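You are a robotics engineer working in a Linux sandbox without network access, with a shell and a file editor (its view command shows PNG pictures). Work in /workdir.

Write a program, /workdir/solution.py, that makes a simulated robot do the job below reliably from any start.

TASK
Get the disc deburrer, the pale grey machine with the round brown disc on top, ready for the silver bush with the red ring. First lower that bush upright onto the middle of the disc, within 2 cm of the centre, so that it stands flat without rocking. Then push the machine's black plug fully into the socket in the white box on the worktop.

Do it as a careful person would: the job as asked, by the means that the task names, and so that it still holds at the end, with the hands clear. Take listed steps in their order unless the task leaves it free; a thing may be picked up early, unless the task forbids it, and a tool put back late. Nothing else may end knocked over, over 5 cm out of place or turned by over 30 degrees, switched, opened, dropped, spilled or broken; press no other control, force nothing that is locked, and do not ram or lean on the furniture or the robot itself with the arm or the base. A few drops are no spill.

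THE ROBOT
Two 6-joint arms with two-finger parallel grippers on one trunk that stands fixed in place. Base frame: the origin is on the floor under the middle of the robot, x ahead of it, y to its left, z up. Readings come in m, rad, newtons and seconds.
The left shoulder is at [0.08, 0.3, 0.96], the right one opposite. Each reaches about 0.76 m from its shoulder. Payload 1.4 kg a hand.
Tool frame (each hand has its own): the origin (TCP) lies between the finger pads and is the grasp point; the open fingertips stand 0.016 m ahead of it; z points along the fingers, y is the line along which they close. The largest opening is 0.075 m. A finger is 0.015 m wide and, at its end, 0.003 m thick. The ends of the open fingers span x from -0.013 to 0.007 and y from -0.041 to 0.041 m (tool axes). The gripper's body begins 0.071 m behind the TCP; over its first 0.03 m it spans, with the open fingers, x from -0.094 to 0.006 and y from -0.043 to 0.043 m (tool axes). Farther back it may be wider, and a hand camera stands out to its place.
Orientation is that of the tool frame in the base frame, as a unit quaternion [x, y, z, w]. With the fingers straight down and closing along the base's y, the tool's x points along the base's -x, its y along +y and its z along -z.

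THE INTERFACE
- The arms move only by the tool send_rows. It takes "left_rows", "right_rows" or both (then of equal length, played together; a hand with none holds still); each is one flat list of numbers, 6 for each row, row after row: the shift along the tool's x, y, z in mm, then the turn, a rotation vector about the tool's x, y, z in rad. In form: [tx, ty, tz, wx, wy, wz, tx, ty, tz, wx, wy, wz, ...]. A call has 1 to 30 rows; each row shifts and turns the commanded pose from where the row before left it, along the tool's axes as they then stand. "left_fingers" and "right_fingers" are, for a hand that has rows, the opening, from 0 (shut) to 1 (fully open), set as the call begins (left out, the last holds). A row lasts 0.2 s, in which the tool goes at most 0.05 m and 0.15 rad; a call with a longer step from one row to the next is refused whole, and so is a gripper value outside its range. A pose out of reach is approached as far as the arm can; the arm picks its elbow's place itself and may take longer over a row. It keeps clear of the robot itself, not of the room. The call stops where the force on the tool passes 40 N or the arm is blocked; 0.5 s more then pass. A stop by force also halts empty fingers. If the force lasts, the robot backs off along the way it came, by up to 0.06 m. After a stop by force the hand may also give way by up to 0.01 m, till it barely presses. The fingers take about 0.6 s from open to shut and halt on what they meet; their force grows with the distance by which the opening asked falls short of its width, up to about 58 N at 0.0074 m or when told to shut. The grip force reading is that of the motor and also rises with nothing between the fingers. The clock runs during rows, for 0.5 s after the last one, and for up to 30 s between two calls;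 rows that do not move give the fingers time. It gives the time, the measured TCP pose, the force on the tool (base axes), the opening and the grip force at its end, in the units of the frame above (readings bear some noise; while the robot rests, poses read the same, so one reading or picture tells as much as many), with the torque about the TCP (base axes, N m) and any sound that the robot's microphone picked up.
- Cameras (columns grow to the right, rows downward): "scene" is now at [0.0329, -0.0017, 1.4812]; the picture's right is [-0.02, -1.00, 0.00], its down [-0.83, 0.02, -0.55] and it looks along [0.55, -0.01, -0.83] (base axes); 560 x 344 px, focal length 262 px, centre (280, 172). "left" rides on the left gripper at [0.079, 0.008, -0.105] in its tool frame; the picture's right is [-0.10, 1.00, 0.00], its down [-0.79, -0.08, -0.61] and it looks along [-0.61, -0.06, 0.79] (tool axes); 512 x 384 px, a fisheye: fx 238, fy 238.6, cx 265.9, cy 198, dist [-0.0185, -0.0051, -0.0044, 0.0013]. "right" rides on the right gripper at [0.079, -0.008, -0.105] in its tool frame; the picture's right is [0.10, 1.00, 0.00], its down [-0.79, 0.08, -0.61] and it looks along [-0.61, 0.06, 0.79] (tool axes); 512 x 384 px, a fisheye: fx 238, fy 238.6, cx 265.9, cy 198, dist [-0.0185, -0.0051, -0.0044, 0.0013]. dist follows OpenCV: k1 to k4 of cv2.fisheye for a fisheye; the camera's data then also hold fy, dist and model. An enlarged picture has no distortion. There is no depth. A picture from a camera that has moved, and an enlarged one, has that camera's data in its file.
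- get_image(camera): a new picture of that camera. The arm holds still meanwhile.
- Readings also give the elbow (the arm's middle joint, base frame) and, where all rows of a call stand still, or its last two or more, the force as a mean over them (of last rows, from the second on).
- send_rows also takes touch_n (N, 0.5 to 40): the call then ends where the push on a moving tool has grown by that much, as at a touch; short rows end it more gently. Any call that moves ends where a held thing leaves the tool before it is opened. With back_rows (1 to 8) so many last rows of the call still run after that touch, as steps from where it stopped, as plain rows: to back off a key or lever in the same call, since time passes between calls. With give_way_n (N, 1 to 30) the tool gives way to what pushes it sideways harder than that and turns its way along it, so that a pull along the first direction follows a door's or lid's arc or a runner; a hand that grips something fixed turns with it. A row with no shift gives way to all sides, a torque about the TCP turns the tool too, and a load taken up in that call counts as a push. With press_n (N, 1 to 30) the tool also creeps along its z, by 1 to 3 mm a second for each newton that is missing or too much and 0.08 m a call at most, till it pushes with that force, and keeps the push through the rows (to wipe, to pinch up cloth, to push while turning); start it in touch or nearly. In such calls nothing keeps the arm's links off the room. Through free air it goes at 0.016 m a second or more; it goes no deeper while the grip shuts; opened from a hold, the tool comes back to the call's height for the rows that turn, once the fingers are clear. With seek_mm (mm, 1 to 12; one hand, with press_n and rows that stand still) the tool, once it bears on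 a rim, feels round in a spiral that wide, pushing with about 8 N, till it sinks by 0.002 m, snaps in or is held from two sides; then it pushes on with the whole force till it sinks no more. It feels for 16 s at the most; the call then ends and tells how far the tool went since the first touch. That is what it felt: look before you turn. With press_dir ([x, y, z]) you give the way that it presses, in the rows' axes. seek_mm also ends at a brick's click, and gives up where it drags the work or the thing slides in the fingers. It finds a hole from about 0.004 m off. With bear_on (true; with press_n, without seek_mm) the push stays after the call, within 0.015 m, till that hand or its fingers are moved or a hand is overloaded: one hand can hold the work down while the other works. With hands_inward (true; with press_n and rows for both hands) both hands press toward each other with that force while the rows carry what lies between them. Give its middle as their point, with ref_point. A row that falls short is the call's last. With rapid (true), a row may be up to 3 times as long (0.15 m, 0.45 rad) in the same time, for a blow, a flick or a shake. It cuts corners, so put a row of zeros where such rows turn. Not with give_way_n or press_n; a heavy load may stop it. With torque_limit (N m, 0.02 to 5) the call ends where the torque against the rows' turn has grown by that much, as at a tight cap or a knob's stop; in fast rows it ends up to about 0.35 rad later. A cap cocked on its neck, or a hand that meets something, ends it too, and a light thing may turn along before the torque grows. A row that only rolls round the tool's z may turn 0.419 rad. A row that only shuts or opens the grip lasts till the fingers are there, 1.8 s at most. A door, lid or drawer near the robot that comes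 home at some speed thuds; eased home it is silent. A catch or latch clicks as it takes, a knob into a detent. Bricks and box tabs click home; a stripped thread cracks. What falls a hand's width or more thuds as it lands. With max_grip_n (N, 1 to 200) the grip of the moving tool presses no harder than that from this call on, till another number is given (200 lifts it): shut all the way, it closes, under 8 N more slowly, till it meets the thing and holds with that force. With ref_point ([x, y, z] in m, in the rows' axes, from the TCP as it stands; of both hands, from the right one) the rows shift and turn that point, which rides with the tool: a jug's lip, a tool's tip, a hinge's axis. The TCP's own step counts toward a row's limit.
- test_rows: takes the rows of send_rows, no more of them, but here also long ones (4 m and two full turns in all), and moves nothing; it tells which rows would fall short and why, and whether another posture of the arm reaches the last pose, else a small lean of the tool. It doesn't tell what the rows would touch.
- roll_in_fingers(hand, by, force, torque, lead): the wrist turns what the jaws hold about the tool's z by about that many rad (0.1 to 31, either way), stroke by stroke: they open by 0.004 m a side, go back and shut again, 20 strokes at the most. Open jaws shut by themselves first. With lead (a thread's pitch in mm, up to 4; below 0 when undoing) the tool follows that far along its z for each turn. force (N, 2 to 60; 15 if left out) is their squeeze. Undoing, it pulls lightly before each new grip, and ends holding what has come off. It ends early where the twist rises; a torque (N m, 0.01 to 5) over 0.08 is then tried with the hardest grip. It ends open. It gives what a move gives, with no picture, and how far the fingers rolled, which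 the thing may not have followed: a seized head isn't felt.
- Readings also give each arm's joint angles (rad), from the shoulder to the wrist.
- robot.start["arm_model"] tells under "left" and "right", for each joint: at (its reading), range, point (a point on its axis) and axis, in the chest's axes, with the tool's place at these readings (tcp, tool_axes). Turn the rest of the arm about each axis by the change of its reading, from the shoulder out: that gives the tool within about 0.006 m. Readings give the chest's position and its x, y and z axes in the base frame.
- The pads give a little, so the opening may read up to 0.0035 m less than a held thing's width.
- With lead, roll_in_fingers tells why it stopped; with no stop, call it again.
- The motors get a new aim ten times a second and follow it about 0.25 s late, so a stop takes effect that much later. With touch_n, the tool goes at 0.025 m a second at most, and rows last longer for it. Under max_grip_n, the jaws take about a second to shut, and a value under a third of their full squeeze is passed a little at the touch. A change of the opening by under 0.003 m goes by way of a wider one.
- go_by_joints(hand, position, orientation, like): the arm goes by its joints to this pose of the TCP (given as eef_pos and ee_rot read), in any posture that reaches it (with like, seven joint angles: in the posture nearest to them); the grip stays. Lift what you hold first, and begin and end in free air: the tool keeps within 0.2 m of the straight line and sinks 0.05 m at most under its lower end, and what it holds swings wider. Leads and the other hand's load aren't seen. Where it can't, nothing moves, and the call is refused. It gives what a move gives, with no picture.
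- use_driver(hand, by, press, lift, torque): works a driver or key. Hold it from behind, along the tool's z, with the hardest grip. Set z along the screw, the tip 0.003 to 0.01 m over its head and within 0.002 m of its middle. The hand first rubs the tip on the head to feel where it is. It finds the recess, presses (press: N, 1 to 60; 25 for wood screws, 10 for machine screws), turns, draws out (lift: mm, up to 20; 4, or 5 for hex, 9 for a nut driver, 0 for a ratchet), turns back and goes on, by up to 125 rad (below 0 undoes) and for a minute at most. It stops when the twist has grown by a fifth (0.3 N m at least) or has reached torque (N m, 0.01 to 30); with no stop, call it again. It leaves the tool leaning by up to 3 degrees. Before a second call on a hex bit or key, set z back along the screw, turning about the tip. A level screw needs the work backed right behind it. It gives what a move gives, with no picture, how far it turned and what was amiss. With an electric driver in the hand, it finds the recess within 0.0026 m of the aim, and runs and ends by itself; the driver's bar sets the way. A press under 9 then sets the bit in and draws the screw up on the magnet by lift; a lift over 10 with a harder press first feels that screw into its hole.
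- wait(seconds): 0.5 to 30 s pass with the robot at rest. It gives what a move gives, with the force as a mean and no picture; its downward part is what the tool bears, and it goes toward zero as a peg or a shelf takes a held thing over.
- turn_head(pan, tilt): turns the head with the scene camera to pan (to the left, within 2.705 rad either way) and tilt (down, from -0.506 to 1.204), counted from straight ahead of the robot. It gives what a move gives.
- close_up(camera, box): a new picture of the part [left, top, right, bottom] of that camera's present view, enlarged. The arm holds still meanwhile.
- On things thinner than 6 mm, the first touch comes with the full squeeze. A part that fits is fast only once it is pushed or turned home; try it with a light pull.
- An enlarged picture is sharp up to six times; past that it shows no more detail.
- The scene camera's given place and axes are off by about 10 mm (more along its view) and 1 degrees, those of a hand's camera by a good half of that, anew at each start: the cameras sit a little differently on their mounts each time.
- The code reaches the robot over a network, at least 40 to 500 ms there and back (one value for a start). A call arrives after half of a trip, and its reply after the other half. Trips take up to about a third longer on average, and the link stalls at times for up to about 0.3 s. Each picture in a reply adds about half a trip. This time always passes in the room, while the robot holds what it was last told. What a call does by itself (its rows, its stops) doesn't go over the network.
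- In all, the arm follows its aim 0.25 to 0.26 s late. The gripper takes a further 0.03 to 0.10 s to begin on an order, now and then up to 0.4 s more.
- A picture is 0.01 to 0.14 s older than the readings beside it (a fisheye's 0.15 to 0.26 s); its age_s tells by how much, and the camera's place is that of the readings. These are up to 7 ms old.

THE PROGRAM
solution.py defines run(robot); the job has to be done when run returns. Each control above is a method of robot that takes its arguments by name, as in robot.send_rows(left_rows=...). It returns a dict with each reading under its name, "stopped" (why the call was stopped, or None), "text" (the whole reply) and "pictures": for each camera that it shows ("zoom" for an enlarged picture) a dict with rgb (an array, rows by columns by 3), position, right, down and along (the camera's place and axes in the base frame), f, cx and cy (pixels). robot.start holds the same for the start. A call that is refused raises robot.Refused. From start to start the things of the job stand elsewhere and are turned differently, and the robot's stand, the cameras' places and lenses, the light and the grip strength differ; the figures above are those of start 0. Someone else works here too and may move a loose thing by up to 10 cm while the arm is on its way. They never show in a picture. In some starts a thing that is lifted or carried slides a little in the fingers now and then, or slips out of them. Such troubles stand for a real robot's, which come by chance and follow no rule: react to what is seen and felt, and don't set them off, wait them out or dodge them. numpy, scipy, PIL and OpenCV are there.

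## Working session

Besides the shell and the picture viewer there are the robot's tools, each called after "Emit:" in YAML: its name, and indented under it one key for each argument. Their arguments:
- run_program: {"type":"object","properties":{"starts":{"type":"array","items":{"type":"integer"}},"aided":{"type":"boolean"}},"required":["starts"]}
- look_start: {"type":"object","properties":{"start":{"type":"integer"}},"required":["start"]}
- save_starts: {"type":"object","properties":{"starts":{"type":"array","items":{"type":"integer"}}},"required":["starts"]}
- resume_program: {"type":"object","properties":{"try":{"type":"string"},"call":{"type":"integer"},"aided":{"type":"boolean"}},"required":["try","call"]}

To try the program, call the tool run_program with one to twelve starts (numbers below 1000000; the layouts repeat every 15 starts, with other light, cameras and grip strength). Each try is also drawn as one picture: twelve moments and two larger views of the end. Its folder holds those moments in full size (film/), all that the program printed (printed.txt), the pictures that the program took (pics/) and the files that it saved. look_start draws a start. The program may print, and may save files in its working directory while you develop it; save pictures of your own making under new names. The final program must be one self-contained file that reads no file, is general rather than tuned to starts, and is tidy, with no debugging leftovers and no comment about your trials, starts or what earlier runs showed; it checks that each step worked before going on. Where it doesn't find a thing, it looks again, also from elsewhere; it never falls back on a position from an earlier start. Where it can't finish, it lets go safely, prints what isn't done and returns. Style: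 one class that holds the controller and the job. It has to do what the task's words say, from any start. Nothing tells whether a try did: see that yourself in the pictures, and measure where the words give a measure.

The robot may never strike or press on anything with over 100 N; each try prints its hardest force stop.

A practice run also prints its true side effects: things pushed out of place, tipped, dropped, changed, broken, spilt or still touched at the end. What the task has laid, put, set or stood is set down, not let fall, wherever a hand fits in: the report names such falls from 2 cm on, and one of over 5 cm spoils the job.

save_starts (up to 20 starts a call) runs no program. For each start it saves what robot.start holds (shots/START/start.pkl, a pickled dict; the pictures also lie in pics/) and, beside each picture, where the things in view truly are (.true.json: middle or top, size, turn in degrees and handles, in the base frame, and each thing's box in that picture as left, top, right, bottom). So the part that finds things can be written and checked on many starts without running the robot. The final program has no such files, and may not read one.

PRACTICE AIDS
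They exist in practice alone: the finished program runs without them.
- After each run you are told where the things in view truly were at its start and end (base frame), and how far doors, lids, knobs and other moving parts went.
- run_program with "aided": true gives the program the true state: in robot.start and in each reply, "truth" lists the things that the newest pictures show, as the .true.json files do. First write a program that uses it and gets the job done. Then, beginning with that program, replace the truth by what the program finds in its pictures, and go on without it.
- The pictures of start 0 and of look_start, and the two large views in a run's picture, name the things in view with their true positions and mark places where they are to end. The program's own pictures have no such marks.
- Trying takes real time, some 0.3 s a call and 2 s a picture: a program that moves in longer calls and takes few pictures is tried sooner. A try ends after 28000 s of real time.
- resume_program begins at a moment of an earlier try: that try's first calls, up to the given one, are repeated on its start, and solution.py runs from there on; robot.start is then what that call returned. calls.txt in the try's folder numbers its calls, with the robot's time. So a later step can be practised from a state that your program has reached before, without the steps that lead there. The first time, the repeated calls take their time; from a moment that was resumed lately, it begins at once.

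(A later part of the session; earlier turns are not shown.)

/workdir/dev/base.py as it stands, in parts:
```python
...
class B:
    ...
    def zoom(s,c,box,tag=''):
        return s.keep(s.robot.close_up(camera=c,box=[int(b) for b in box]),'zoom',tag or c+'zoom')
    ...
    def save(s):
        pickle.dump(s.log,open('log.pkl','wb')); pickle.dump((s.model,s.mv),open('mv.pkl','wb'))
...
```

View /workdir/runs/086_start257/film.png

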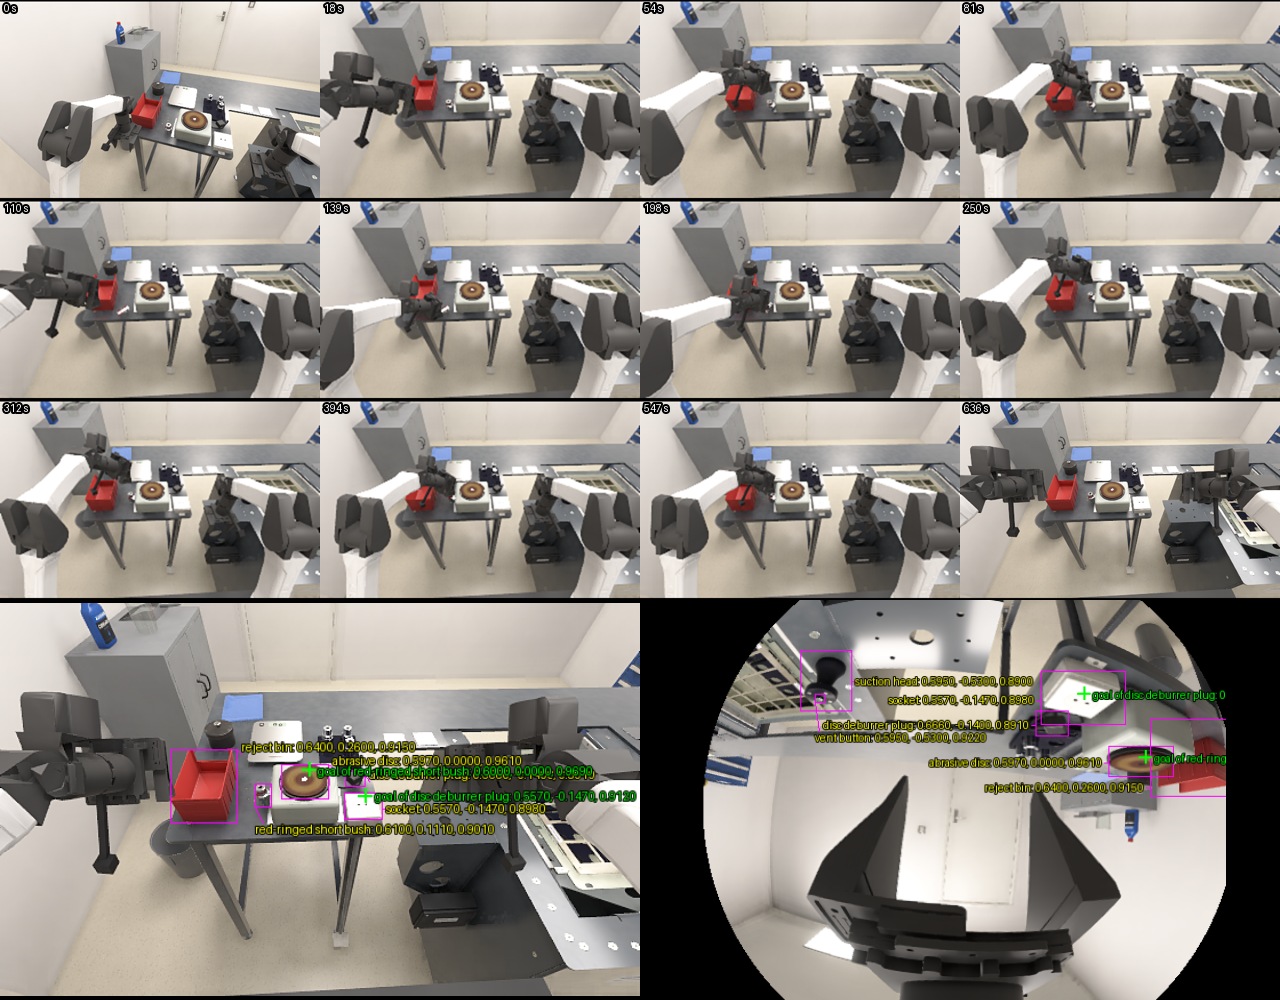

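```bash
cd /workdir; cat runs/086_start257/calls.txt | cut -c1-220 | awk 'NR>0' | grep -v "get_image\|close_up" | head -260; ls runs/086_start257 runs/086_start257/pics | head -30
```

```text
1 1.5 s turn_head
6 7.1 s send_rows
7 10.6 s send_rows
8 12.5 s wait
10 15.8 s send_rows
11 17.7 s wait
14 26.6 s send_rows
15 28.8 s send_rows
16 30.1 s send_rows
17 31.6 s wait
19 34.0 s send_rows
20 35.5 s send_rows
21 37.5 s send_rows
22 38.8 s send_rows
23 40.3 s wait
25 42.6 s send_rows
26 44.3 s send_rows
27 45.9 s send_rows
28 47.2 s send_rows
29 49.2 s send_rows
30 52.3 s send_rows
31 54.3 s send_rows
32 56.1 s send_rows
33 59.0 s send_rows
34 60.9 s wait
37 71.2 s send_rows
38 74.9 s send_rows
39 76.4 s send_rows
40 77.8 s send_rows
41 79.2 s wait
43 81.4 s send_rows
44 83.6 s send_rows
45 85.4 s wait
47 88.1 s send_rows
48 89.4 s send_rows
49 91.0 s send_rows
50 92.3 s send_rows
51 94.2 s send_rows
52 97.2 s send_rows
53 99.3 s send_rows
54 103.0 s send_rows
55 110.0 s send_rows
56 112.8 s wait
59 121.8 s send_rows
60 124.0 s send_rows
61 125.8 s wait
63 127.9 s send_rows
64 129.2 s send_rows
65 131.0 s send_rows
66 132.6 s wait
68 135.0 s send_rows
69 136.3 s send_rows
70 137.9 s send_rows
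71 139.2 s send_rows
72 141.2 s send_rows
73 143.5 s send_rows
74 144.8 s send_rows
75 146.2 s wait
77 148.9 s send_rows
78 150.2 s send_rows
79 152.0 s send_rows
80 153.7 s send_rows
81 155.0 s send_rows
82 156.3 s send_rows
83 157.9 s send_rows
84 159.4 s send_rows
85 161.0 s send_rows
86 162.5 s send_rows
87 164.3 s send_rows
88 169.0 s send_rows
89 174.0 s send_rows
90 176.9 s wait
93 186.6 s send_rows
94 188.9 s send_rows
95 190.2 s send_rows
96 191.7 s wait
98 193.9 s send_rows
99 195.4 s send_rows
100 197.5 s send_rows
101 198.8 s send_rows
102 200.2 s wait
104 202.5 s send_rows
105 204.2 s send_rows
106 205.5 s send_rows
107 207.3 s send_rows
108 209.7 s send_rows
109 211.4 s wait
111 214.0 s send_rows
112 216.0 s send_rows
113 217.3 s send_rows
114 219.0 s send_rows
115 220.3 s send_rows
116 221.6 s send_rows
117 222.9 s send_rows
118 224.8 s send_rows
119 226.6 s send_rows
120 228.0 s send_rows
121 230.0 s send_rows
122 233.6 s send_rows
123 237.7 s send_rows
124 240.6 s wait
127 250.0 s send_rows
128 252.0 s send_rows
129 253.3 s send_rows
130 254.8 s wait
132 257.3 s send_rows
133 259.4 s send_rows
134 260.8 s send_rows
135 262.2 s send_rows
136 263.5 s send_rows
137 264.8 s send_rows
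138 266.3 s wait
140 268.9 s send_rows
141 272.4 s send_rows
142 276.7 s send_rows
143 279.7 s wait
146 291.0 s send_rows
147 294.4 s send_rows
148 295.8 s send_rows
149 297.1 s send_rows
150 298.5 s send_rows
151 300.0 s wait
153 302.3 s send_rows
154 304.6 s send_rows
155 306.2 s send_rows
156 308.4 s send_rows
157 312.1 s send_rows
158 317.0 s send_rows
159 319.9 s wait
162 331.1 s send_rows
163 334.3 s send_rows
164 335.7 s send_rows
165 337.1 s send_rows
166 338.4 s send_rows
167 339.9 s wait
169 342.2 s send_rows
170 343.5 s send_rows
171 344.8 s send_rows
172 346.9 s send_rows
173 348.8 s send_rows
174 350.7 s send_rows
175 354.4 s send_rows
176 359.4 s send_rows
177 362.2 s wait
180 373.3 s send_rows
181 376.6 s send_rows
182 377.8 s send_rows
183 379.2 s send_rows
184 380.5 s send_rows
185 382.1 s wait
187 384.5 s send_rows
188 385.8 s send_rows
189 387.1 s send_rows
190 389.2 s send_rows
191 391.0 s send_rows
192 392.5 s send_rows
193 394.1 s wait
195 396.7 s send_rows
196 401.2 s send_rows
197 406.5 s send_rows
198 409.3 s wait
201 418.1 s send_rows
202 420.0 s send_rows
203 421.3 s send_rows
204 422.7 s wait
206 425.3 s send_rows
207 426.8 s send_rows
208 428.3 s send_rows
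209 429.8 s send_rows
210 431.3 s wait
212 433.9 s send_rows
213 437.2 s send_rows
214 440.7 s send_rows
215 443.1 s wait
218 453.9 s send_rows
219 457.3 s send_rows
220 458.5 s send_rows
221 459.8 s send_rows
222 461.1 s send_rows
223 462.4 s send_rows
224 464.0 s wait
226 466.3 s send_rows
227 467.5 s send_rows
228 469.4 s send_rows
229 470.9 s send_rows
230 472.4 s send_rows
231 474.3 s send_rows
232 478.9 s send_rows
233 484.2 s send_rows
234 487.1 s wait
237 496.0 s send_rows
238 498.4 s send_rows
239 499.9 s send_rows
240 501.4 s wait
242 503.9 s send_rows
243 505.9 s send_rows
244 507.6 s send_rows
245 509.0 s send_rows
246 510.6 s send_rows
247 512.5 s send_rows
248 516.0 s send_rows
249 519.5 s send_rows
250 521.6 s wait
253 532.1 s send_rows
254 535.4 s send_rows
255 536.7 s send_rows
256 538.0 s send_rows
257 539.3 s send_rows
258 540.5 s send_rows
259 542.0 s wait
261 544.0 s send_rows
262 545.6 s send_rows
263 547.5 s send_rows
264 549.2 s send_rows
265 553.3 s send_rows
266 558.1 s send_rows
267 561.0 s wait
270 569.7 s send_rows
271 571.6 s send_rows
272 573.1 s send_rows
273 574.6 s wait
275 576.9 s send_rows
276 578.5 s send_rows
277 580.4 s send_rows
278 582.0 s send_rows
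279 583.5 s send_rows
280 585.4 s send_rows
281 588.8 s send_rows
282 592.0 s send_rows
283 593.8 s wait
286 601.7 s send_rows
287 604.0 s send_rows
288 605.5 s send_rows
289 607.0 s wait
291 609.5 s send_rows
292 611.3 s send_rows
293 613.2 s send_rows
294 616.9 s send_rows
295 618.8 s send_rows
296 620.3 s send_rows
297 621.8 s send_rows
298 624.7 s send_rows
299 626.4 s send_rows
300 630.9 s send_rows
301 632.6 s send_rows
302 635.5 s send_rows
runs/086_start257:
calls.txt
film
film.png
pics
printed.txt
solution.py

runs/086_start257/pics:
000_left.json
000_left.png
000_right.json
000_right.png
000_scene.json
000_scene.png
002_scene.json
002_scene.png
003_zoom.json
003_zoom.png
004_zoom.json
004_zoom.png
005_zoom.json
005_zoom.png
011_zoom.json
011_zoom.png
015_zoom.json
015_zoom.png
016_zoom.json
016_zoom.png
023_zoom.json
```

```bash
cd /workdir/dev; wc -l p?.py; cat p4.py
```

```text
  278 p1.py
  285 p2.py
  180 p3.py
  279 p4.py
  235 p5.py
  421 p6.py
 1678 total


class Job:
    """Moves both arms and does the job. Places are given in the frame that the head's camera sees."""

    def __init__(self, robot):
        self.robot, self.now = robot, dict(robot.start)
        self.wide = robot.start["pictures"]["scene"]
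        hands = ("left", "right")
        self.arm = {hand: arm_model(robot.start, hand) for hand in hands}
        self.aim = {hand: self.read(hand) for hand in hands}        # the commanded pose
        self.home = dict(self.aim)
        self.fisheye = {hand: robot.start["pictures"][hand] for hand in hands}
        self.mount = {hand: inv(self.read(hand)) @ camera(self.fisheye[hand])["pose"] for hand in hands}
        self.lens_shift = {hand: np.zeros(3) for hand in hands}     # where its camera truly sits on the hand
        self.fault = {hand: np.zeros(9) for hand in hands}          # errors of six joints and of the frame's origin
        self.doubt = {hand: np.diag(np.r_[np.radians([1, 1, 1.5, 3.5, 3, 2.5]), [0.015] * 3] ** 2) for hand in hands}
        self.force = dict.fromkeys(hands, 0.0)                      # upward, N
        self.boxes, self.white, self.unrest, self.tried, self.done = {}, {}, 0, [], set()
        self.plug, self.draped, self.snapped, self.detour = np.eye(4), 0, False, 2.5

    # ------------------------------------------------------------ moving

    def read(self, hand):
        return pose(self.now[hand + "_eef_pos"], Rotation.from_quat(self.now[hand + "_ee_rot"]).as_matrix())

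    def joints(self, hand):
        return np.array(self.now[hand + "_joint angles"])[JOINTS]

    def width(self, hand):
        return self.now[hand + "_gripper_width"]

    def effect(self, hand, q):
        """How the nine errors shift and turn the tool."""
        return np.hstack([forward(self.arm[hand], q)[1], np.eye(6, 3)])

    def where(self, hand):
        """The tool's pose, corrected by what its camera has seen."""
        off = self.effect(hand, self.joints(hand)) @ self.fault[hand]
        return moved(self.read(hand), off[:3], off[3:])

    def send(self, hand, aims, opening=None, **options):
        """Play one row to each of these commanded poses. Tells whether all were played."""
        if opening is not None:
            options[hand + "_fingers"] = float(np.clip(opening / FULL, 0, 1))
        for first in range(0, len(aims), 30):
            part, before = np.array(aims[first:first + 30]), self.joints(hand)
            steps = twist(np.eye(4), inv(np.concatenate([[self.aim[hand]], part[:-1]])) @ part)
            reply = self.robot.send_rows(**{hand + "_rows": (steps * spread(1000, np.degrees(1))).ravel().tolist()}, **options)
            self.now.update(reply)
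            self.snapped |= "snap" in str(reply.get("heard"))
            self.unrest = min(2, 0.6 + 4 * abs(1 / self.joints(hand)[2] - 1 / before[2]))
            self.doubt[hand] += np.diag(np.r_[0.03 * (self.joints(hand) - before), 0, 0, 0] ** 2)
            if "left the tool" in str(reply["stopped"]):
                print(f"What the {hand} hand held has slipped out.")
            if reply["stopped"]:
                self.aim[hand], self.force[hand] = self.read(hand), 0.0
                return False
            self.aim[hand] = part[-1]
        return True

    def glide(self, hand, aims, speed=0.15, **options):
        """Take the command through these poses on straight lines, easing in and out, and rest."""
        path, rows = [self.aim[hand]], [self.aim[hand]]
        for aim in aims:
            path += stages(path[-1], aim, 0.2 * speed, min(0.13, 1.2 * speed), True)
        swings = np.abs(np.diff(1 / solve(self.arm[hand], np.array(path), 0.03)[:, 2])) / ELBOW_STEP
        for aim, swing in zip(feasible(self.arm[hand], np.array(path[1:]), 0.03), swings):
            rows += stages(rows[-1], aim, 0.048, 0.145, least=swing)
        return self.send(hand, rows[1:] + rows[-1:] * int(min(6, 1 + swings.sum() / 3)), **options)

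    def aim_for(self, hand, goal):
        """The command under which the tool truly stands at the goal and exerts the force that is set."""
        q = solve(self.arm[hand], goal, 0)
        off = self.effect(hand, q) @ self.fault[hand]
        return self.loaded(hand, moved(goal, -off[:3], -off[3:]), q, self.force[hand] * Z)

    def loaded(self, hand, aim, q, force):
        """A command with the lead that the soft joints, at angles q, need for this force."""
        P, J = forward(self.arm[hand], q)
        lead = twist(P, forward(self.arm[hand], q + J[:3].T @ force / STIFFNESS)[0])
        return moved(aim, lead[:3], lead[3:])

    def exert(self, hand, force, **options):
        """Make the tool bear a weight where it is, or with a negative force, press down."""
        change, self.force[hand] = force - self.force[hand], force
        return self.glide(hand, [self.loaded(hand, self.aim[hand], self.joints(hand), change * Z)], **options)

    def set_down(self, hand):
        """Let the soft joints give their load over to what is just beneath, then stop pressing."""
        for _ in range(12):
            self.exert(hand, self.force[hand] - 0.8, speed=0.03)
            if self.aim[hand][2, 3] < self.read(hand)[2, 3] - 0.005:
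                break
        self.force[hand] = 0.0
        self.glide(hand, [self.read(hand)], 0.05)

    def ease(self, hand):
        """Go from pressing hard to pressing lightly, without lifting what was pressed."""
        here, self.force[hand] = moved(self.where(hand), -GIVE * (self.force[hand] + 4) * Z), -4.0
        self.go(hand, here, speed=0.06)

    def go(self, hand, *goals, **options):
        """Go to these poses. Near full stretch the joints' friction reads as a great force: such a stop is not final."""
        for goal in goals:
            for tries in range(4):
                if self.glide(hand, [self.aim_for(hand, goal)], **options):
                    break
                if tries == 3 or self.joints(hand)[2] > 0.7:
                    return False
        return True

    def settle(self, hand, goal, within=0.0015, tries=6, point=np.zeros(3), lead=0.028):
        """Lead the command beyond the goal, by so much at most, till the soft joints have brought a point of the tool there.
        A tool that presses down keeps its height. Gives the distance that is left."""
        for done in range(tries + 1):
            miss = twist(self.where(hand) @ pose(point), goal @ pose(point))
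            left = norm(miss[:3])
            miss[:3] *= (1.5, 1.5, 0) if self.force[hand] < 0 else (1, 1, 0.75 if miss[2] < 0 else 1)
            aim = moved(self.aim[hand] @ pose(point), miss[:3], miss[3:]) @ pose(-point)
            arrived = norm(miss[:3] / within) < 1 and norm(miss[3:]) < 0.02
            if arrived or done == tries or norm(at(aim) - at(self.aim_for(hand, goal))) > lead:
                return left
            self.glide(hand, [aim], 0.05)

    def fingers(self, hand, opening, **options):
        self.send(hand, [self.aim[hand]] * 4, opening, **options)
        return self.width(hand)

    def reachable(self, hand, goals, point=np.zeros(3), margin=0.1):
        """These poses, turned about a point of the tool as far as the arm needs."""
        arm, shift = dict(self.arm[hand], at=self.arm[hand]["at"] - self.fault[hand][:6]), self.fault[hand][6:]
        return moved(feasible(arm, moved(goals, -shift), margin, point), shift)

    def crowding(self, poses, opening):
        """How near the hand comes to the things at these poses; 1 is a touch."""
        gap = clearance(poses, opening, self.boxes.values())
        return np.exp(-gap / 0.005) + (np.minimum(gap, 0) / 0.0025) ** 2

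    def repetition(self, poses):
        """How like these grips are to those tried before."""
        return sum(0.7 * np.exp(-((twist(before, poses) / spread(0.02, 15)) ** 2).sum(-1)) for before in self.tried)

    def strain(self, hand, poses, opening, rise=0.03):
        """How near these poses, and those a little higher, come to the arm's limits and to the things; 1 is too near."""
        both = np.stack([poses, moved(poses, rise * Z)])
        short = norm(twist(both, self.reachable(hand, both, margin=0.3)), axis=-1).max(0)
        return (short / 0.1) ** 2 + 1.5 * self.crowding(poses, opening)

    # ------------------------------------------------------------ looking

    def surface(self, centre, span, step):
        """Points on whatever is uppermost, within span of a centre."""
        offsets = np.arange(-span, span + step / 2, step)
        points = grid(centre[0] + offsets, centre[1] + offsets, [self.table])
        for P, half in (box for name, box in self.boxes.items() if name != "bin"):
            over = (np.abs(apply(inv(P), points)[:, :2]) < half[:2]).all(1)
            points[over, 2] = np.maximum(points[over, 2], P[2, 3] + half[2])
        return points

    def screens(self, *names):
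        return [cuboid(*self.boxes[name]) for name in names if name in self.boxes]

    def close_up(self, name, low, high, size):
        low, high = np.clip(low, 0, size - 20), np.clip(high, 20, size)
        box = [int(v) for v in np.r_[low, np.maximum(high, low + 20)]]
        return camera(self.robot.close_up(camera=name, box=box)["pictures"]["zoom"])

    def head_view(self, point, span):
        """An enlarged picture from the head, span metres wide round a point."""
        cam = camera(self.wide)
        half = span / 2 * scale(cam, point) * cam["size"] / cam["size"][0]
        return self.close_up("scene", project(cam, point) - half, project(cam, point) + half, cam["size"])

    def face(self, pan, down):
        self.now.update(self.robot.turn_head(pan=float(pan), tilt=float(down)))
        self.wide = self.robot.get_image(camera="scene")["pictures"]["scene"]

    def hand_view(self, hand, points, margin=0.012):
        """An enlarged picture from a hand, once it has come to rest, that takes in these points."""
        if self.unrest:
            self.now.update(self.robot.wait(seconds=float(self.unrest)))
            self.unrest = 0
        lens, shift = self.fisheye[hand], pose(self.lens_shift[hand])
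        seen = apply(inv(self.where(hand) @ shift @ self.mount[hand]), np.atleast_2d(points))
        angles = np.arccos(unit(seen)[:, 2:]) * unit(seen[:, :2])
        uv, pad = [lens["cx"], lens["cy"]] + lens["f"] * angles, lens["f"] * margin / norm(seen, axis=1, keepdims=True)
        low, high = (uv - pad).min(0), (uv + pad).max(0)
        size = np.array(lens["rgb"].shape[1::-1])
        half = np.clip((high - low).max() / 2, 45, 160)
        middle = np.clip((low + high) / 2, half, size - half)
        cam = self.close_up(hand, middle - half, middle + half, size)
        cam["pose"] = self.where(hand) @ shift @ inv(self.read(hand)) @ cam["pose"]
        cam["screens"] = hand_solids(self.where(hand), self.width(hand))[:2]
        return cam

    def calibrate(self, hand, side):
        """Find where the camera sits on the hand, from the open fingertips against the light room."""
        self.glide(hand, [hand_pose(at(self.home[hand]) + [-0.025, 0, 0.095], 0, 15)])
        for lean, azimuth in ((70, 0), (75, 20), (75, -20), (65, 35)):
            self.go(hand, hand_pose([0.46, side * 0.28, self.table + 0.23], side * azimuth, lean), opening=FULL)
            tips = apply(self.where(hand), grid([0.007], np.array([-1, 1]) * (self.width(hand) / 2 + 0.0015), [0.016]))
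            cam = self.hand_view(hand, tips, 0.025)
            spots = [find_fingertip(cam, tip, axes(self.where(hand)) @ [0.4, 0, 1]) for tip in tips]
            if all(spot is not None for spot in spots):
                across = np.array([np.eye(3) - np.outer(d, d) for d in ray(cam, np.array(spots))])
                eye = np.linalg.solve(across.sum(0), (across @ tips[..., None]).sum(0)[:, 0])
                if norm(across @ (tips - eye)[..., None], axis=1).max() < 0.0015 and norm(eye - at(cam["pose"])) < 0.03:
                    self.lens_shift[hand] = (eye - at(cam["pose"])) @ axes(self.where(hand))
                    return
        raise RuntimeError(f"the {hand} camera does not show the fingertips")

    def lever(self, hand, point):
        """How the nine errors shift and turn a point that rides with the tool."""
        H = self.effect(hand, self.joints(hand))
        H[:3] += np.cross(H[3:].T, point - at(self.where(hand))).T
        return H

    def bearings(self, hand, cam, finder, known, least):
        """Correct the hand's pose by a fixed thing whose pose is known; the greater the correction, the clearer it must show.
        Gives that thing's pose in the picture, or None."""
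        self.doubt[hand] += np.diag(np.r_[np.radians([0.1, 0.1, 0.1, 0.4, 0.3, 0.3]), [0.0015] * 3] ** 2)
        doubt, H = self.doubt[hand], self.lever(hand, at(known))
        sigma = np.sqrt(np.diag(H @ doubt @ H.T)) + spread(0.004, 1)
        found = finder(cam, known, sigma, min(0.08, 2.5 * sigma[:3].max() + 0.01))
        if found["shown"] < 0.25:
            return None
        noise = inv(found["info"] + np.diag(spread(0.1, 30) ** -2.0)) + np.diag(spread(0.0002, 0.3) ** 2)
        weight, miss = inv(H @ doubt @ H.T + noise), twist(found["pose"], known)
        if found["score"] < min(0.65, least + 0.015 * miss @ weight @ miss):
            return None
        self.fault[hand] += doubt @ H.T @ weight @ miss
        self.doubt[hand] = doubt - doubt @ H.T @ weight @ H @ doubt
        return found["pose"]

    def survey(self):
        """Find the machine, the socket and the bin from the head."""
        for pan, down in ((None, None), (0, 0.8), (0.6, 0.8), (-0.6, 0.8), (0, 0.45), (1.2, 0.8), (-1.2, 0.8)):
            if pan is not None:
                self.face(pan, down)
            for disc in find_discs(camera(self.wide)):
                way = disc - 0.05 * Z - self.wide["position"]
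                self.face(np.radians(heading(way)), np.arctan2(-way[2], norm(way[:2])))
                if self.survey_round(disc):
                    return
        raise RuntimeError("the deburrer and its socket are not to be seen")

    def survey_round(self, disc):
        whole = self.head_view(disc - 0.05 * Z, 0.8)
        socket = find_socket(whole, pose(disc - 0.057 * Z), spread((0.3, 0.3, 0.03), (1.5, 1.5, 30)), 0.3)
        if socket["score"] < 0.3:
            return False
        cam = self.head_view(at(socket["pose"]), 0.25)
        socket = find_socket(cam, socket["pose"], spread(0.02, (1.5, 1.5, 5)), 0.03)
        if socket["score"] < 0.55:
            return False
        self.socket, self.white["scene"] = levelled(socket["pose"]), plate_colour(cam, socket["pose"])
        self.table, R = self.socket[2, 3] - 0.039, axes(self.socket)
        cam = self.head_view(disc - 0.03 * Z, 0.4)
        disc = on_level(cam, project(cam, disc), self.table + 0.096)
        machine = find_machine(cam, pose(disc, R), spread((0.02, 0.02, 0.002), (1, 1, 3)), 0.03)
        if machine["score"] < 0.5:
            return False
        self.machine = levelled(machine["pose"])
        self.edge = find_edge(whole, self.socket @ pose(-0.039 * Z))
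        self.boxes = dict(table=(self.socket @ pose([0.3, self.edge + 0.4, -0.089]), (0.4, 0.4, 0.05)),
                          beyond=(self.socket @ pose([0.3, self.edge - 0.36, -0.089]), (0.4, 0.3, 0.05)),
                          socket=(self.socket @ pose(-0.0195 * Z), (0.042, 0.042, 0.0195)),
                          case=(self.machine @ pose(-0.0535 * Z), (0.08, 0.085, 0.0425)),
                          disc=(self.machine @ pose(-0.005 * Z), (0.06, 0.06, 0.005)))
        self.boxes.update(zip(["bin"], find_bin(whole, self.table, R)))
        return True

    def park(self, hand):
        """Take a hand back over the things, to beside its place at the start."""
        here = self.where(hand)
        side = np.sign(self.home[hand][1, 3])
        clear = hand_pose([0.42, side * 0.3, self.table + 0.22], 0, 50)
        self.go(hand, moved(here, max(0, self.table + 0.2 - here[2, 3]) * Z - 0.04 * unit(here[:3, 2] * [1, 1, 0])), clear)
```

```bash
cd /workdir/dev; cat p5.py
```

```text
    # ------------------------------------------------------------ the bush (left hand)

    def machine_bearings(self):
        corners = apply(self.machine, grid((-0.08, 0.08), (-0.085, 0.085), (-0.06, 0)))
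        return self.bearings("left", self.hand_view("left", corners, 0.02), find_machine, self.machine, 0.56) is not None

    def bush_from_head(self):
        """The bush as the head sees it, on or round the machine, or None."""
        for side in (0.1, 0.25, -0.1):
            centre = at(self.machine) + [-0.03, side, -0.06]
            cam = self.head_view(centre, 0.45)
            cam["screens"] = self.screens("case", "bin")
            for lying, step in ((False, 0.002), (True, 0.003)):
                poses = bush_poses(cam, self.surface(centre, 0.2, step), lying)
                found = find_bush(cam, poses, spread((0.01, 0.01, 0.003), (2, 2, 5)))
                if found["score"] > 0.58:
                    return found["pose"]

    def locate_bush(self):
        """Search for the bush with the hand aside, where it takes its bearings from the machine."""
        for place, azimuth in (([-0.18, 0.22, 0.12], -25), ([-0.2, 0.38, 0.14], -35), ([-0.22, 0.1, 0.16], 0)):
            self.go("left", self.reachable("left", hand_pose(at(self.machine) + place, azimuth, 45)))
            self.tag = 'first'  # dev
            self.machine_bearings()
            bush = self.bush_from_head()
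            if bush is not None:
                return bush
        raise RuntimeError("the bush is not to be seen")

    def centred(self, bush):
        return bush is not None and norm(at(bush) - at(self.machine)) < 0.015 and tilt(bush) < 8

    def bush_at_hand(self, expected, span, degrees):
        """The bush as the left camera sees it, near an expected pose, or None."""
        cam = self.hand_view("left", apply(expected, np.outer((0, BUSH_HEIGHT), Z)), 0.025 + span)
        offsets, turns = np.linspace(-span, span, 13), np.radians(np.linspace(-degrees, degrees, 7))
        middle = pose(BUSH_HEIGHT / 2 * Z)
        poses = moved(expected @ middle, grid(offsets, offsets, offsets)[:, None], np.outer(turns, self.where("left")[:3, 1]))
        found = find_bush(cam, poses.reshape(-1, 4, 4) @ inv(middle), spread(0.006, 3))
        self.say('bush %.2f %.2f' % (found['score'], found['shown']))  # dev
        return found["pose"] if found["score"] > 0.45 else None

    def plan_bush(self, bush):
        """The hand's pose on the bush, as low as there is room for, from which it also reaches the disc."""
        height, azimuth, lean = np.meshgrid((0.025, 0.031, 0.049), np.arange(-80, 51, 5), np.arange(25, 71, 5), indexing="ij")
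        grips, ends = [hand_pose(at(P) + height[..., None] * Z, azimuth, lean) @ pose(-0.003 * Z) for P in (bush, self.machine)]
        cost = self.strain("left", grips, 0.054, self.machine[2, 3] + 0.025 - bush[2, 3])
        cost += self.strain("left", ends, 0.054).min(1, keepdims=True)
        cost += (azimuth / 250) ** 2 + ((lean - 45) / 45) ** 2 + (height - 0.025) / 0.02 + self.repetition(grips)
        self.say('plan bush', np.round(cost.min(), 2), [v.flat[cost.argmin()] for v in (height, azimuth, lean)], loud=True)  # dev
        return grips.reshape(-1, 4, 4)[cost.argmin()]

    def plan_righting(self, bush):
        """The hand's pose on the neck of the lying bush, with the pads clear of the barrel so that it can swing, and its cost."""
        along = unit(bush[:3, 2] * [1, 1, 0])
        back, askew, lean, roll = grid((0, 180), np.arange(-20, 21, 10), np.arange(0, 66, 5), np.arange(-25, 26, 5)).T
        neck, azimuth = apply(bush, RING * Z), heading(along) + back + askew
        below = about(Z, azimuth) @ about(X, roll) @ (-0.008 * Z)
        grips = hand_pose(neck + below, azimuth, lean, roll) @ pose([-0.007, 0, -0.016])
        pad = grid(np.linspace(-0.045, 0.007, 53), [0], np.linspace(-0.024, 0.016, 41))
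        pad = apply(inv(bush) @ grips, pad[on_pad(pad) > -0.0005])
        lowest = np.where(norm(pad[..., :2], axis=-1) < 0.012, pad[..., 2], np.inf).min(1)
        grips = moved(grips, np.outer(0.04 - lowest, along))
        cost = self.strain("left", grips, 0.038, 0.06) + (askew / 15) ** 2 + (roll / 20) ** 2 + ((lean - 20 - back / 6) / 45) ** 2
        cost += self.repetition(grips)
        self.say('plan righting', np.round(cost.min(), 2), [v[cost.argmin()] for v in (azimuth, askew, lean, roll)], loud=True)  # dev
        return grips[cost.argmin()], cost.min()

    def plan_turning(self, bush):
        """The hand's pose on the barrel of the lying bush, askew as far as need be, its cost and its opening."""
        back, askew, lean, roll = grid((0, 180), np.arange(-42, 43, 6), np.arange(10, 66, 5), np.arange(-20, 21, 10)).T
        azimuth, opening = heading(bush[:3, 2]) + back + askew, 0.048 + 0.0003 * np.abs(askew)
        grips = hand_pose(apply(bush, 0.018 * Z) - 0.006 * Z, azimuth, lean, roll) @ pose([0, 0, -0.012])
        cost = self.strain("left", grips, opening, 0.06) + (askew / 35) ** 2 + (roll / 20) ** 2 + ((lean - 35) / 45) ** 2
        best = np.argmin(cost + self.repetition(grips))
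        self.say('plan turning', np.round(cost[best], 2), [v[best] for v in (azimuth, askew, lean, roll)], loud=True)  # dev
        return grips[best], cost[best], opening[best]

    def reach_bush(self, bush, grip, opening):
        """Bring the open fingers round the bush, looking at it on the way down. Tells whether they got there."""
        self.go("left", self.reachable("left", moved(grip, max(0.07, self.table + 0.16 - grip[2, 3]) * Z)), opening=opening)
        for rise, span in ((0.07, 0.014), (0.03, 0.008)):
            hover = self.reachable("left", raised(grip, rise))
            self.go("left", hover, speed=0.08)
            if self.settle("left", hover, (0.002, 0.002, 0.004), 4) > 0.01:
                break
            self.tag = 'rise %g' % rise  # dev
            seen = self.bush_at_hand(bush, span, 3)
            if seen is None:
                break
            shift = apply(seen, BUSH_HEIGHT / 2 * Z) - apply(bush, BUSH_HEIGHT / 2 * Z)
            self.say('bush shift', _mm(shift), 'tilt %.1f' % tilt(seen), self.true(BUSH))  # dev
            bush, grip = moved(bush, shift), moved(grip, shift)
            self.settle("left", moved(hover, shift), (0.002, 0.002, 0.008), 3)
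        else:
            self.settle("left", self.reachable("left", raised(grip, 0.012)), (0.002, 0.002, 0.005), 3)
            if self.settle("left", self.reachable("left", grip), 0.002) < 0.008:
                self.bush_held = inv(self.where("left")) @ bush
                return True
        self.tried.append(grip)
        return False

    def holds_bush(self):
        return 2 * NECK - 0.006 < self.width("left") < 2 * BARREL + 0.003

    def swing_bush(self, grip, angle):
        """From this grip on the lying bush, take its neck so many degrees over the edge of its foot.
        As far as there is room, the hand turns along and levels its fingers."""
        bush, shares = grip @ self.bush_held, np.linspace(0, angle / 90, 4)
        neck, edge = apply(bush, 0.05 * Z), at(bush) - BARREL * Z
        pivot, across = apply(inv(grip), neck), unit(np.cross(neck - edge, Z))
        helping = np.cross(grip[:3, 1], across) * np.sign(grip[:3, 1] @ across) + 0.3 * across
        swing = pose(edge, about(across, angle)) @ pose(-edge)
        goals = moved(grip @ pose(pivot), apply(swing, neck) - neck, np.outer(shares, helping)) @ pose(-pivot)
        cost = self.strain("left", goals, 2 * NECK) + (norm(helping) * (1 - shares) / 0.4) ** 2
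        goal, self.force["left"] = self.reachable("left", goals[cost.argmin()], pivot), 1.0 * (angle > 0)
        self.go("left", goal, speed=0.04)
        self.settle("left", goal, 0.003, 3, pivot)
        self.say('arc', angle, self.width('left'), self.true(BUSH), loud=True)  # dev
        return swing @ bush

    def draw_in(self, rise, opening):
        """Take the held bush, low over the worktop, away from the edge to beside the machine. The hand comes to point ahead."""
        here = moved(self.where("left"), rise * Z)
        place = apply(self.machine, np.array([-0.033, 0.143, here[2, 3] - self.machine[2, 3]]))
        goals = moved(here, place - at(here), np.outer(np.radians(np.arange(-60, 61, 5)), Z))
        goal = goals[np.argmin(self.strain("left", goals, opening) + (azimuth_of(goals) / 15) ** 2)]
        way = self.reachable("left", np.array([here, moved(here, (place - at(here)) * Y), goal]))
        if self.go("left", *way, speed=0.05):
            self.settle("left", way[-1], 0.005, 3)
        self.say('drawn in', self.width('left'), self.true(BUSH), loud=True)  # dev

    def turn_bush(self, bush, grip, opening):
        """Lay the lying bush lengthwise beside the machine, where the hand has room to right it."""
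        if self.reach_bush(bush, grip, opening) and self.fingers("left", 0) > 0.02:
            self.say('turning', self.width('left'), self.true(BUSH), loud=True)  # dev
            self.draw_in(0, opening)

    def right_bush(self, bush):
        """Stand the lying bush up, with a squeeze that lifts its neck and yet lets it swing."""
        (grip, cost), (other, other_cost, opening) = self.plan_righting(bush), self.plan_turning(bush)
        if cost > other_cost + 1.5:
            return self.turn_bush(bush, other, opening)
        if not self.reach_bush(bush, grip, 0.04):
            return
        grip, opening = self.where("left"), 2 * NECK - 0.0009
        for _ in range(4):
            self.fingers("left", opening)
            self.tag = 'swung'  # dev
            seen = self.bush_at_hand(self.swing_bush(grip, 25), 0.012, 25)
            if seen is None or tilt(seen) < 81:
                for angle in (45, 62, 76, 88):
                    self.swing_bush(grip, angle)
                return
            opening += 0.00025 * np.sign(seen[2, 3] - self.table - BARREL - 0.008)
            self.swing_bush(grip, 0)
            self.fingers("left", 0.032)

    def set_bush(self):
        """Grip the bush, carry it over the machine and lower it onto the middle of the disc. Tells whether it got there."""
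        self.fingers("left", 0)
        self.say('bush width %.1f' % (1000 * self.width('left')), self.true(BUSH), loud=True)  # dev
        foot, self.force["left"] = at(inv(self.machine) @ self.where("left") @ self.bush_held), BUSH_WEIGHT
        if self.holds_bush() and foot[0] < -0.05 and foot[1] > 0 and foot[2] < -0.07:
            self.draw_in(0.02, self.width("left"))
        rise = self.machine[2, 3] + 0.025 - (self.where("left") @ self.bush_held)[2, 3]
        if not self.holds_bush() or not self.go("left", moved(self.where("left"), rise * Z), speed=0.1):
            return False
        turns = np.arange(-100, 101, 5)
        for _ in range(2):
            if self.width("left") < NECK + BARREL:      # the fingers are on its neck, perhaps because it has slid down
                self.bush_held = self.bush_held @ pose((at(inv(self.bush_held))[2] - 0.049) * Z)
            self.tag = 'held'  # dev
            bush = self.bush_at_hand(self.where("left") @ self.bush_held, 0.012, 20)
            if bush is None or not self.holds_bush():
                return False
            self.say('in hand', _mm(twist(self.where('left') @ self.bush_held, bush)), self.width('left'), self.true(BUSH), loud=True)  # dev
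            self.bush_held = inv(self.where("left")) @ bush
            ends = pose(at(self.machine), about(Z, turns) @ axes(levelled(bush))) @ inv(self.bush_held)
            end = ends[np.argmin(self.strain("left", ends, FULL) + (turns / 300) ** 2)]
            over = moved(end, max(0.025, self.machine[2, 3] + 0.05 - (end @ self.mount["left"])[2, 3]) * Z)
            if len(turns) > 1:
                if not self.go("left", over, speed=0.1):
                    return False
                self.settle("left", over, 0.004, 2)
                if not self.machine_bearings():
                    self.go("left", moved(over, [-0.015, 0, 0.015]), speed=0.06)
                    self.machine_bearings()
                turns = np.zeros(1)
        self.go("left", moved(end, 0.018 * Z), speed=0.05)
        for rise in (0.012, 0.005):
            self.settle("left", moved(end, rise * Z), (0.002, 0.002, 0.003), 4, lead=0.045)
        self.say('low', self.true(BUSH), loud=True)  # dev
        if not self.holds_bush():
            return False
        self.set_down("left")
        self.say('down', _mm(twist(end, self.where('left'))), self.true(BUSH), loud=True)  # dev
        self.fingers("left", FULL)
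        return True

    def unload(self, hand):
        """Lower what a hand may still hold, till it rests on something."""
        for _ in range(30):
            holding = self.now[hand + "_gripper_force"] > 10 and self.width(hand) > 0.015
            if not holding or self.aim[hand][2, 3] < self.read(hand)[2, 3] - 0.012 or self.where(hand)[2, 3] < self.table + 0.01:
                return
            self.glide(hand, [moved(self.aim[hand], -0.008 * Z)], 0.04)

    def let_go(self, hand):
        """Open the fingers and lift them clear."""
        self.fingers(hand, max(0.05, self.width(hand) + 0.012))
        self.force[hand], here = 0.0, self.where(hand)
        way = max(0.02, self.table + 0.18 - here[2, 3]) * Z - 0.015 * unit(here[:3, 2] * [1, 1, 0])
        self.go(hand, self.reachable(hand, moved(here, way)), speed=0.08)

    def stand_bush(self):
        self.boxes.pop("bush", None)
        for _ in range(14):
            bush = self.locate_bush()
            self.say('bush from head', _mm(at(bush) - at(self.machine)), self.true(BUSH), loud=True)  # dev
            if self.centred(bush):
                self.boxes["bush"] = (bush @ pose(BUSH_HEIGHT / 2 * Z), np.array([BARREL, BARREL, BUSH_HEIGHT / 2]) + 0.015)
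                return
            if tilt(bush) > 45:
                self.right_bush(bush)
            elif self.reach_bush(bush, self.plan_bush(bush), 0.05) and self.set_bush():
                self.go("left", raised(self.where("left"), 0.015) @ pose(-0.06 * Z), speed=0.08)
                continue
            else:
                self.unload("left")
            self.say('failed', self.width('left'), self.true(BUSH), loud=True)  # dev
            self.let_go("left")
        raise RuntimeError("the bush does not stand on the middle of the disc")
```

```bash
cd /workdir; ls runs/086_start257/pics | grep png | tr '\n' ' '; python3 - <<'E'
from PIL import Image, ImageDraw
import glob,os
fs=sorted(glob.glob('/workdir/runs/086_start257/pics/*zoom.png'))
print(len(fs))
W,H=240,170
def sheet(fs,name):
    n=8; rows=(len(fs)+n-1)//n
    S=Image.new('RGB',(n*W,rows*H))
    for i,f in enumerate(fs):
        im=Image.open(f).convert('RGB'); im.thumbnail((W,H)); d=ImageDraw.Draw(im); d.text((2,2),os.path.basename(f)[:3],fill=(255,255,0))
        S.paste(im,((i%n)*W,(i//n)*H))
    S.save(name)
sheet(fs,'/workdir/dev/t.png')
E
```

```text
000_left.png 000_right.png 000_scene.png 002_scene.png 003_zoom.png 004_zoom.png 005_zoom.png 011_zoom.png 015_zoom.png 016_zoom.png 023_zoom.png 030_zoom.png 045_zoom.png 046_zoom.png 054_zoom.png 059_zoom.png 074_zoom.png 075_zoom.png 081_zoom.png 087_zoom.png 097_zoom.png 116_zoom.png 117_zoom.png 123_zoom.png 130_zoom.png 138_zoom.png 155_zoom.png 156_zoom.png 162_zoom.png 171_zoom.png 177_zoom.png 178_zoom.png 186_zoom.png 195_zoom.png 196_zoom.png 204_zoom.png 215_zoom.png 216_zoom.png 224_zoom.png 233_zoom.png 238_zoom.png 239_zoom.png 245_zoom.png 251_zoom.png 257_zoom.png 258_zoom.png 267_zoom.png 277_zoom.png 278_zoom.png 284_zoom.png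 295_zoom.png 296_zoom.png 304_zoom.png 313_zoom.png 314_zoom.png 319_zoom.png 330_zoom.png 331_zoom.png 336_zoom.png 55
```

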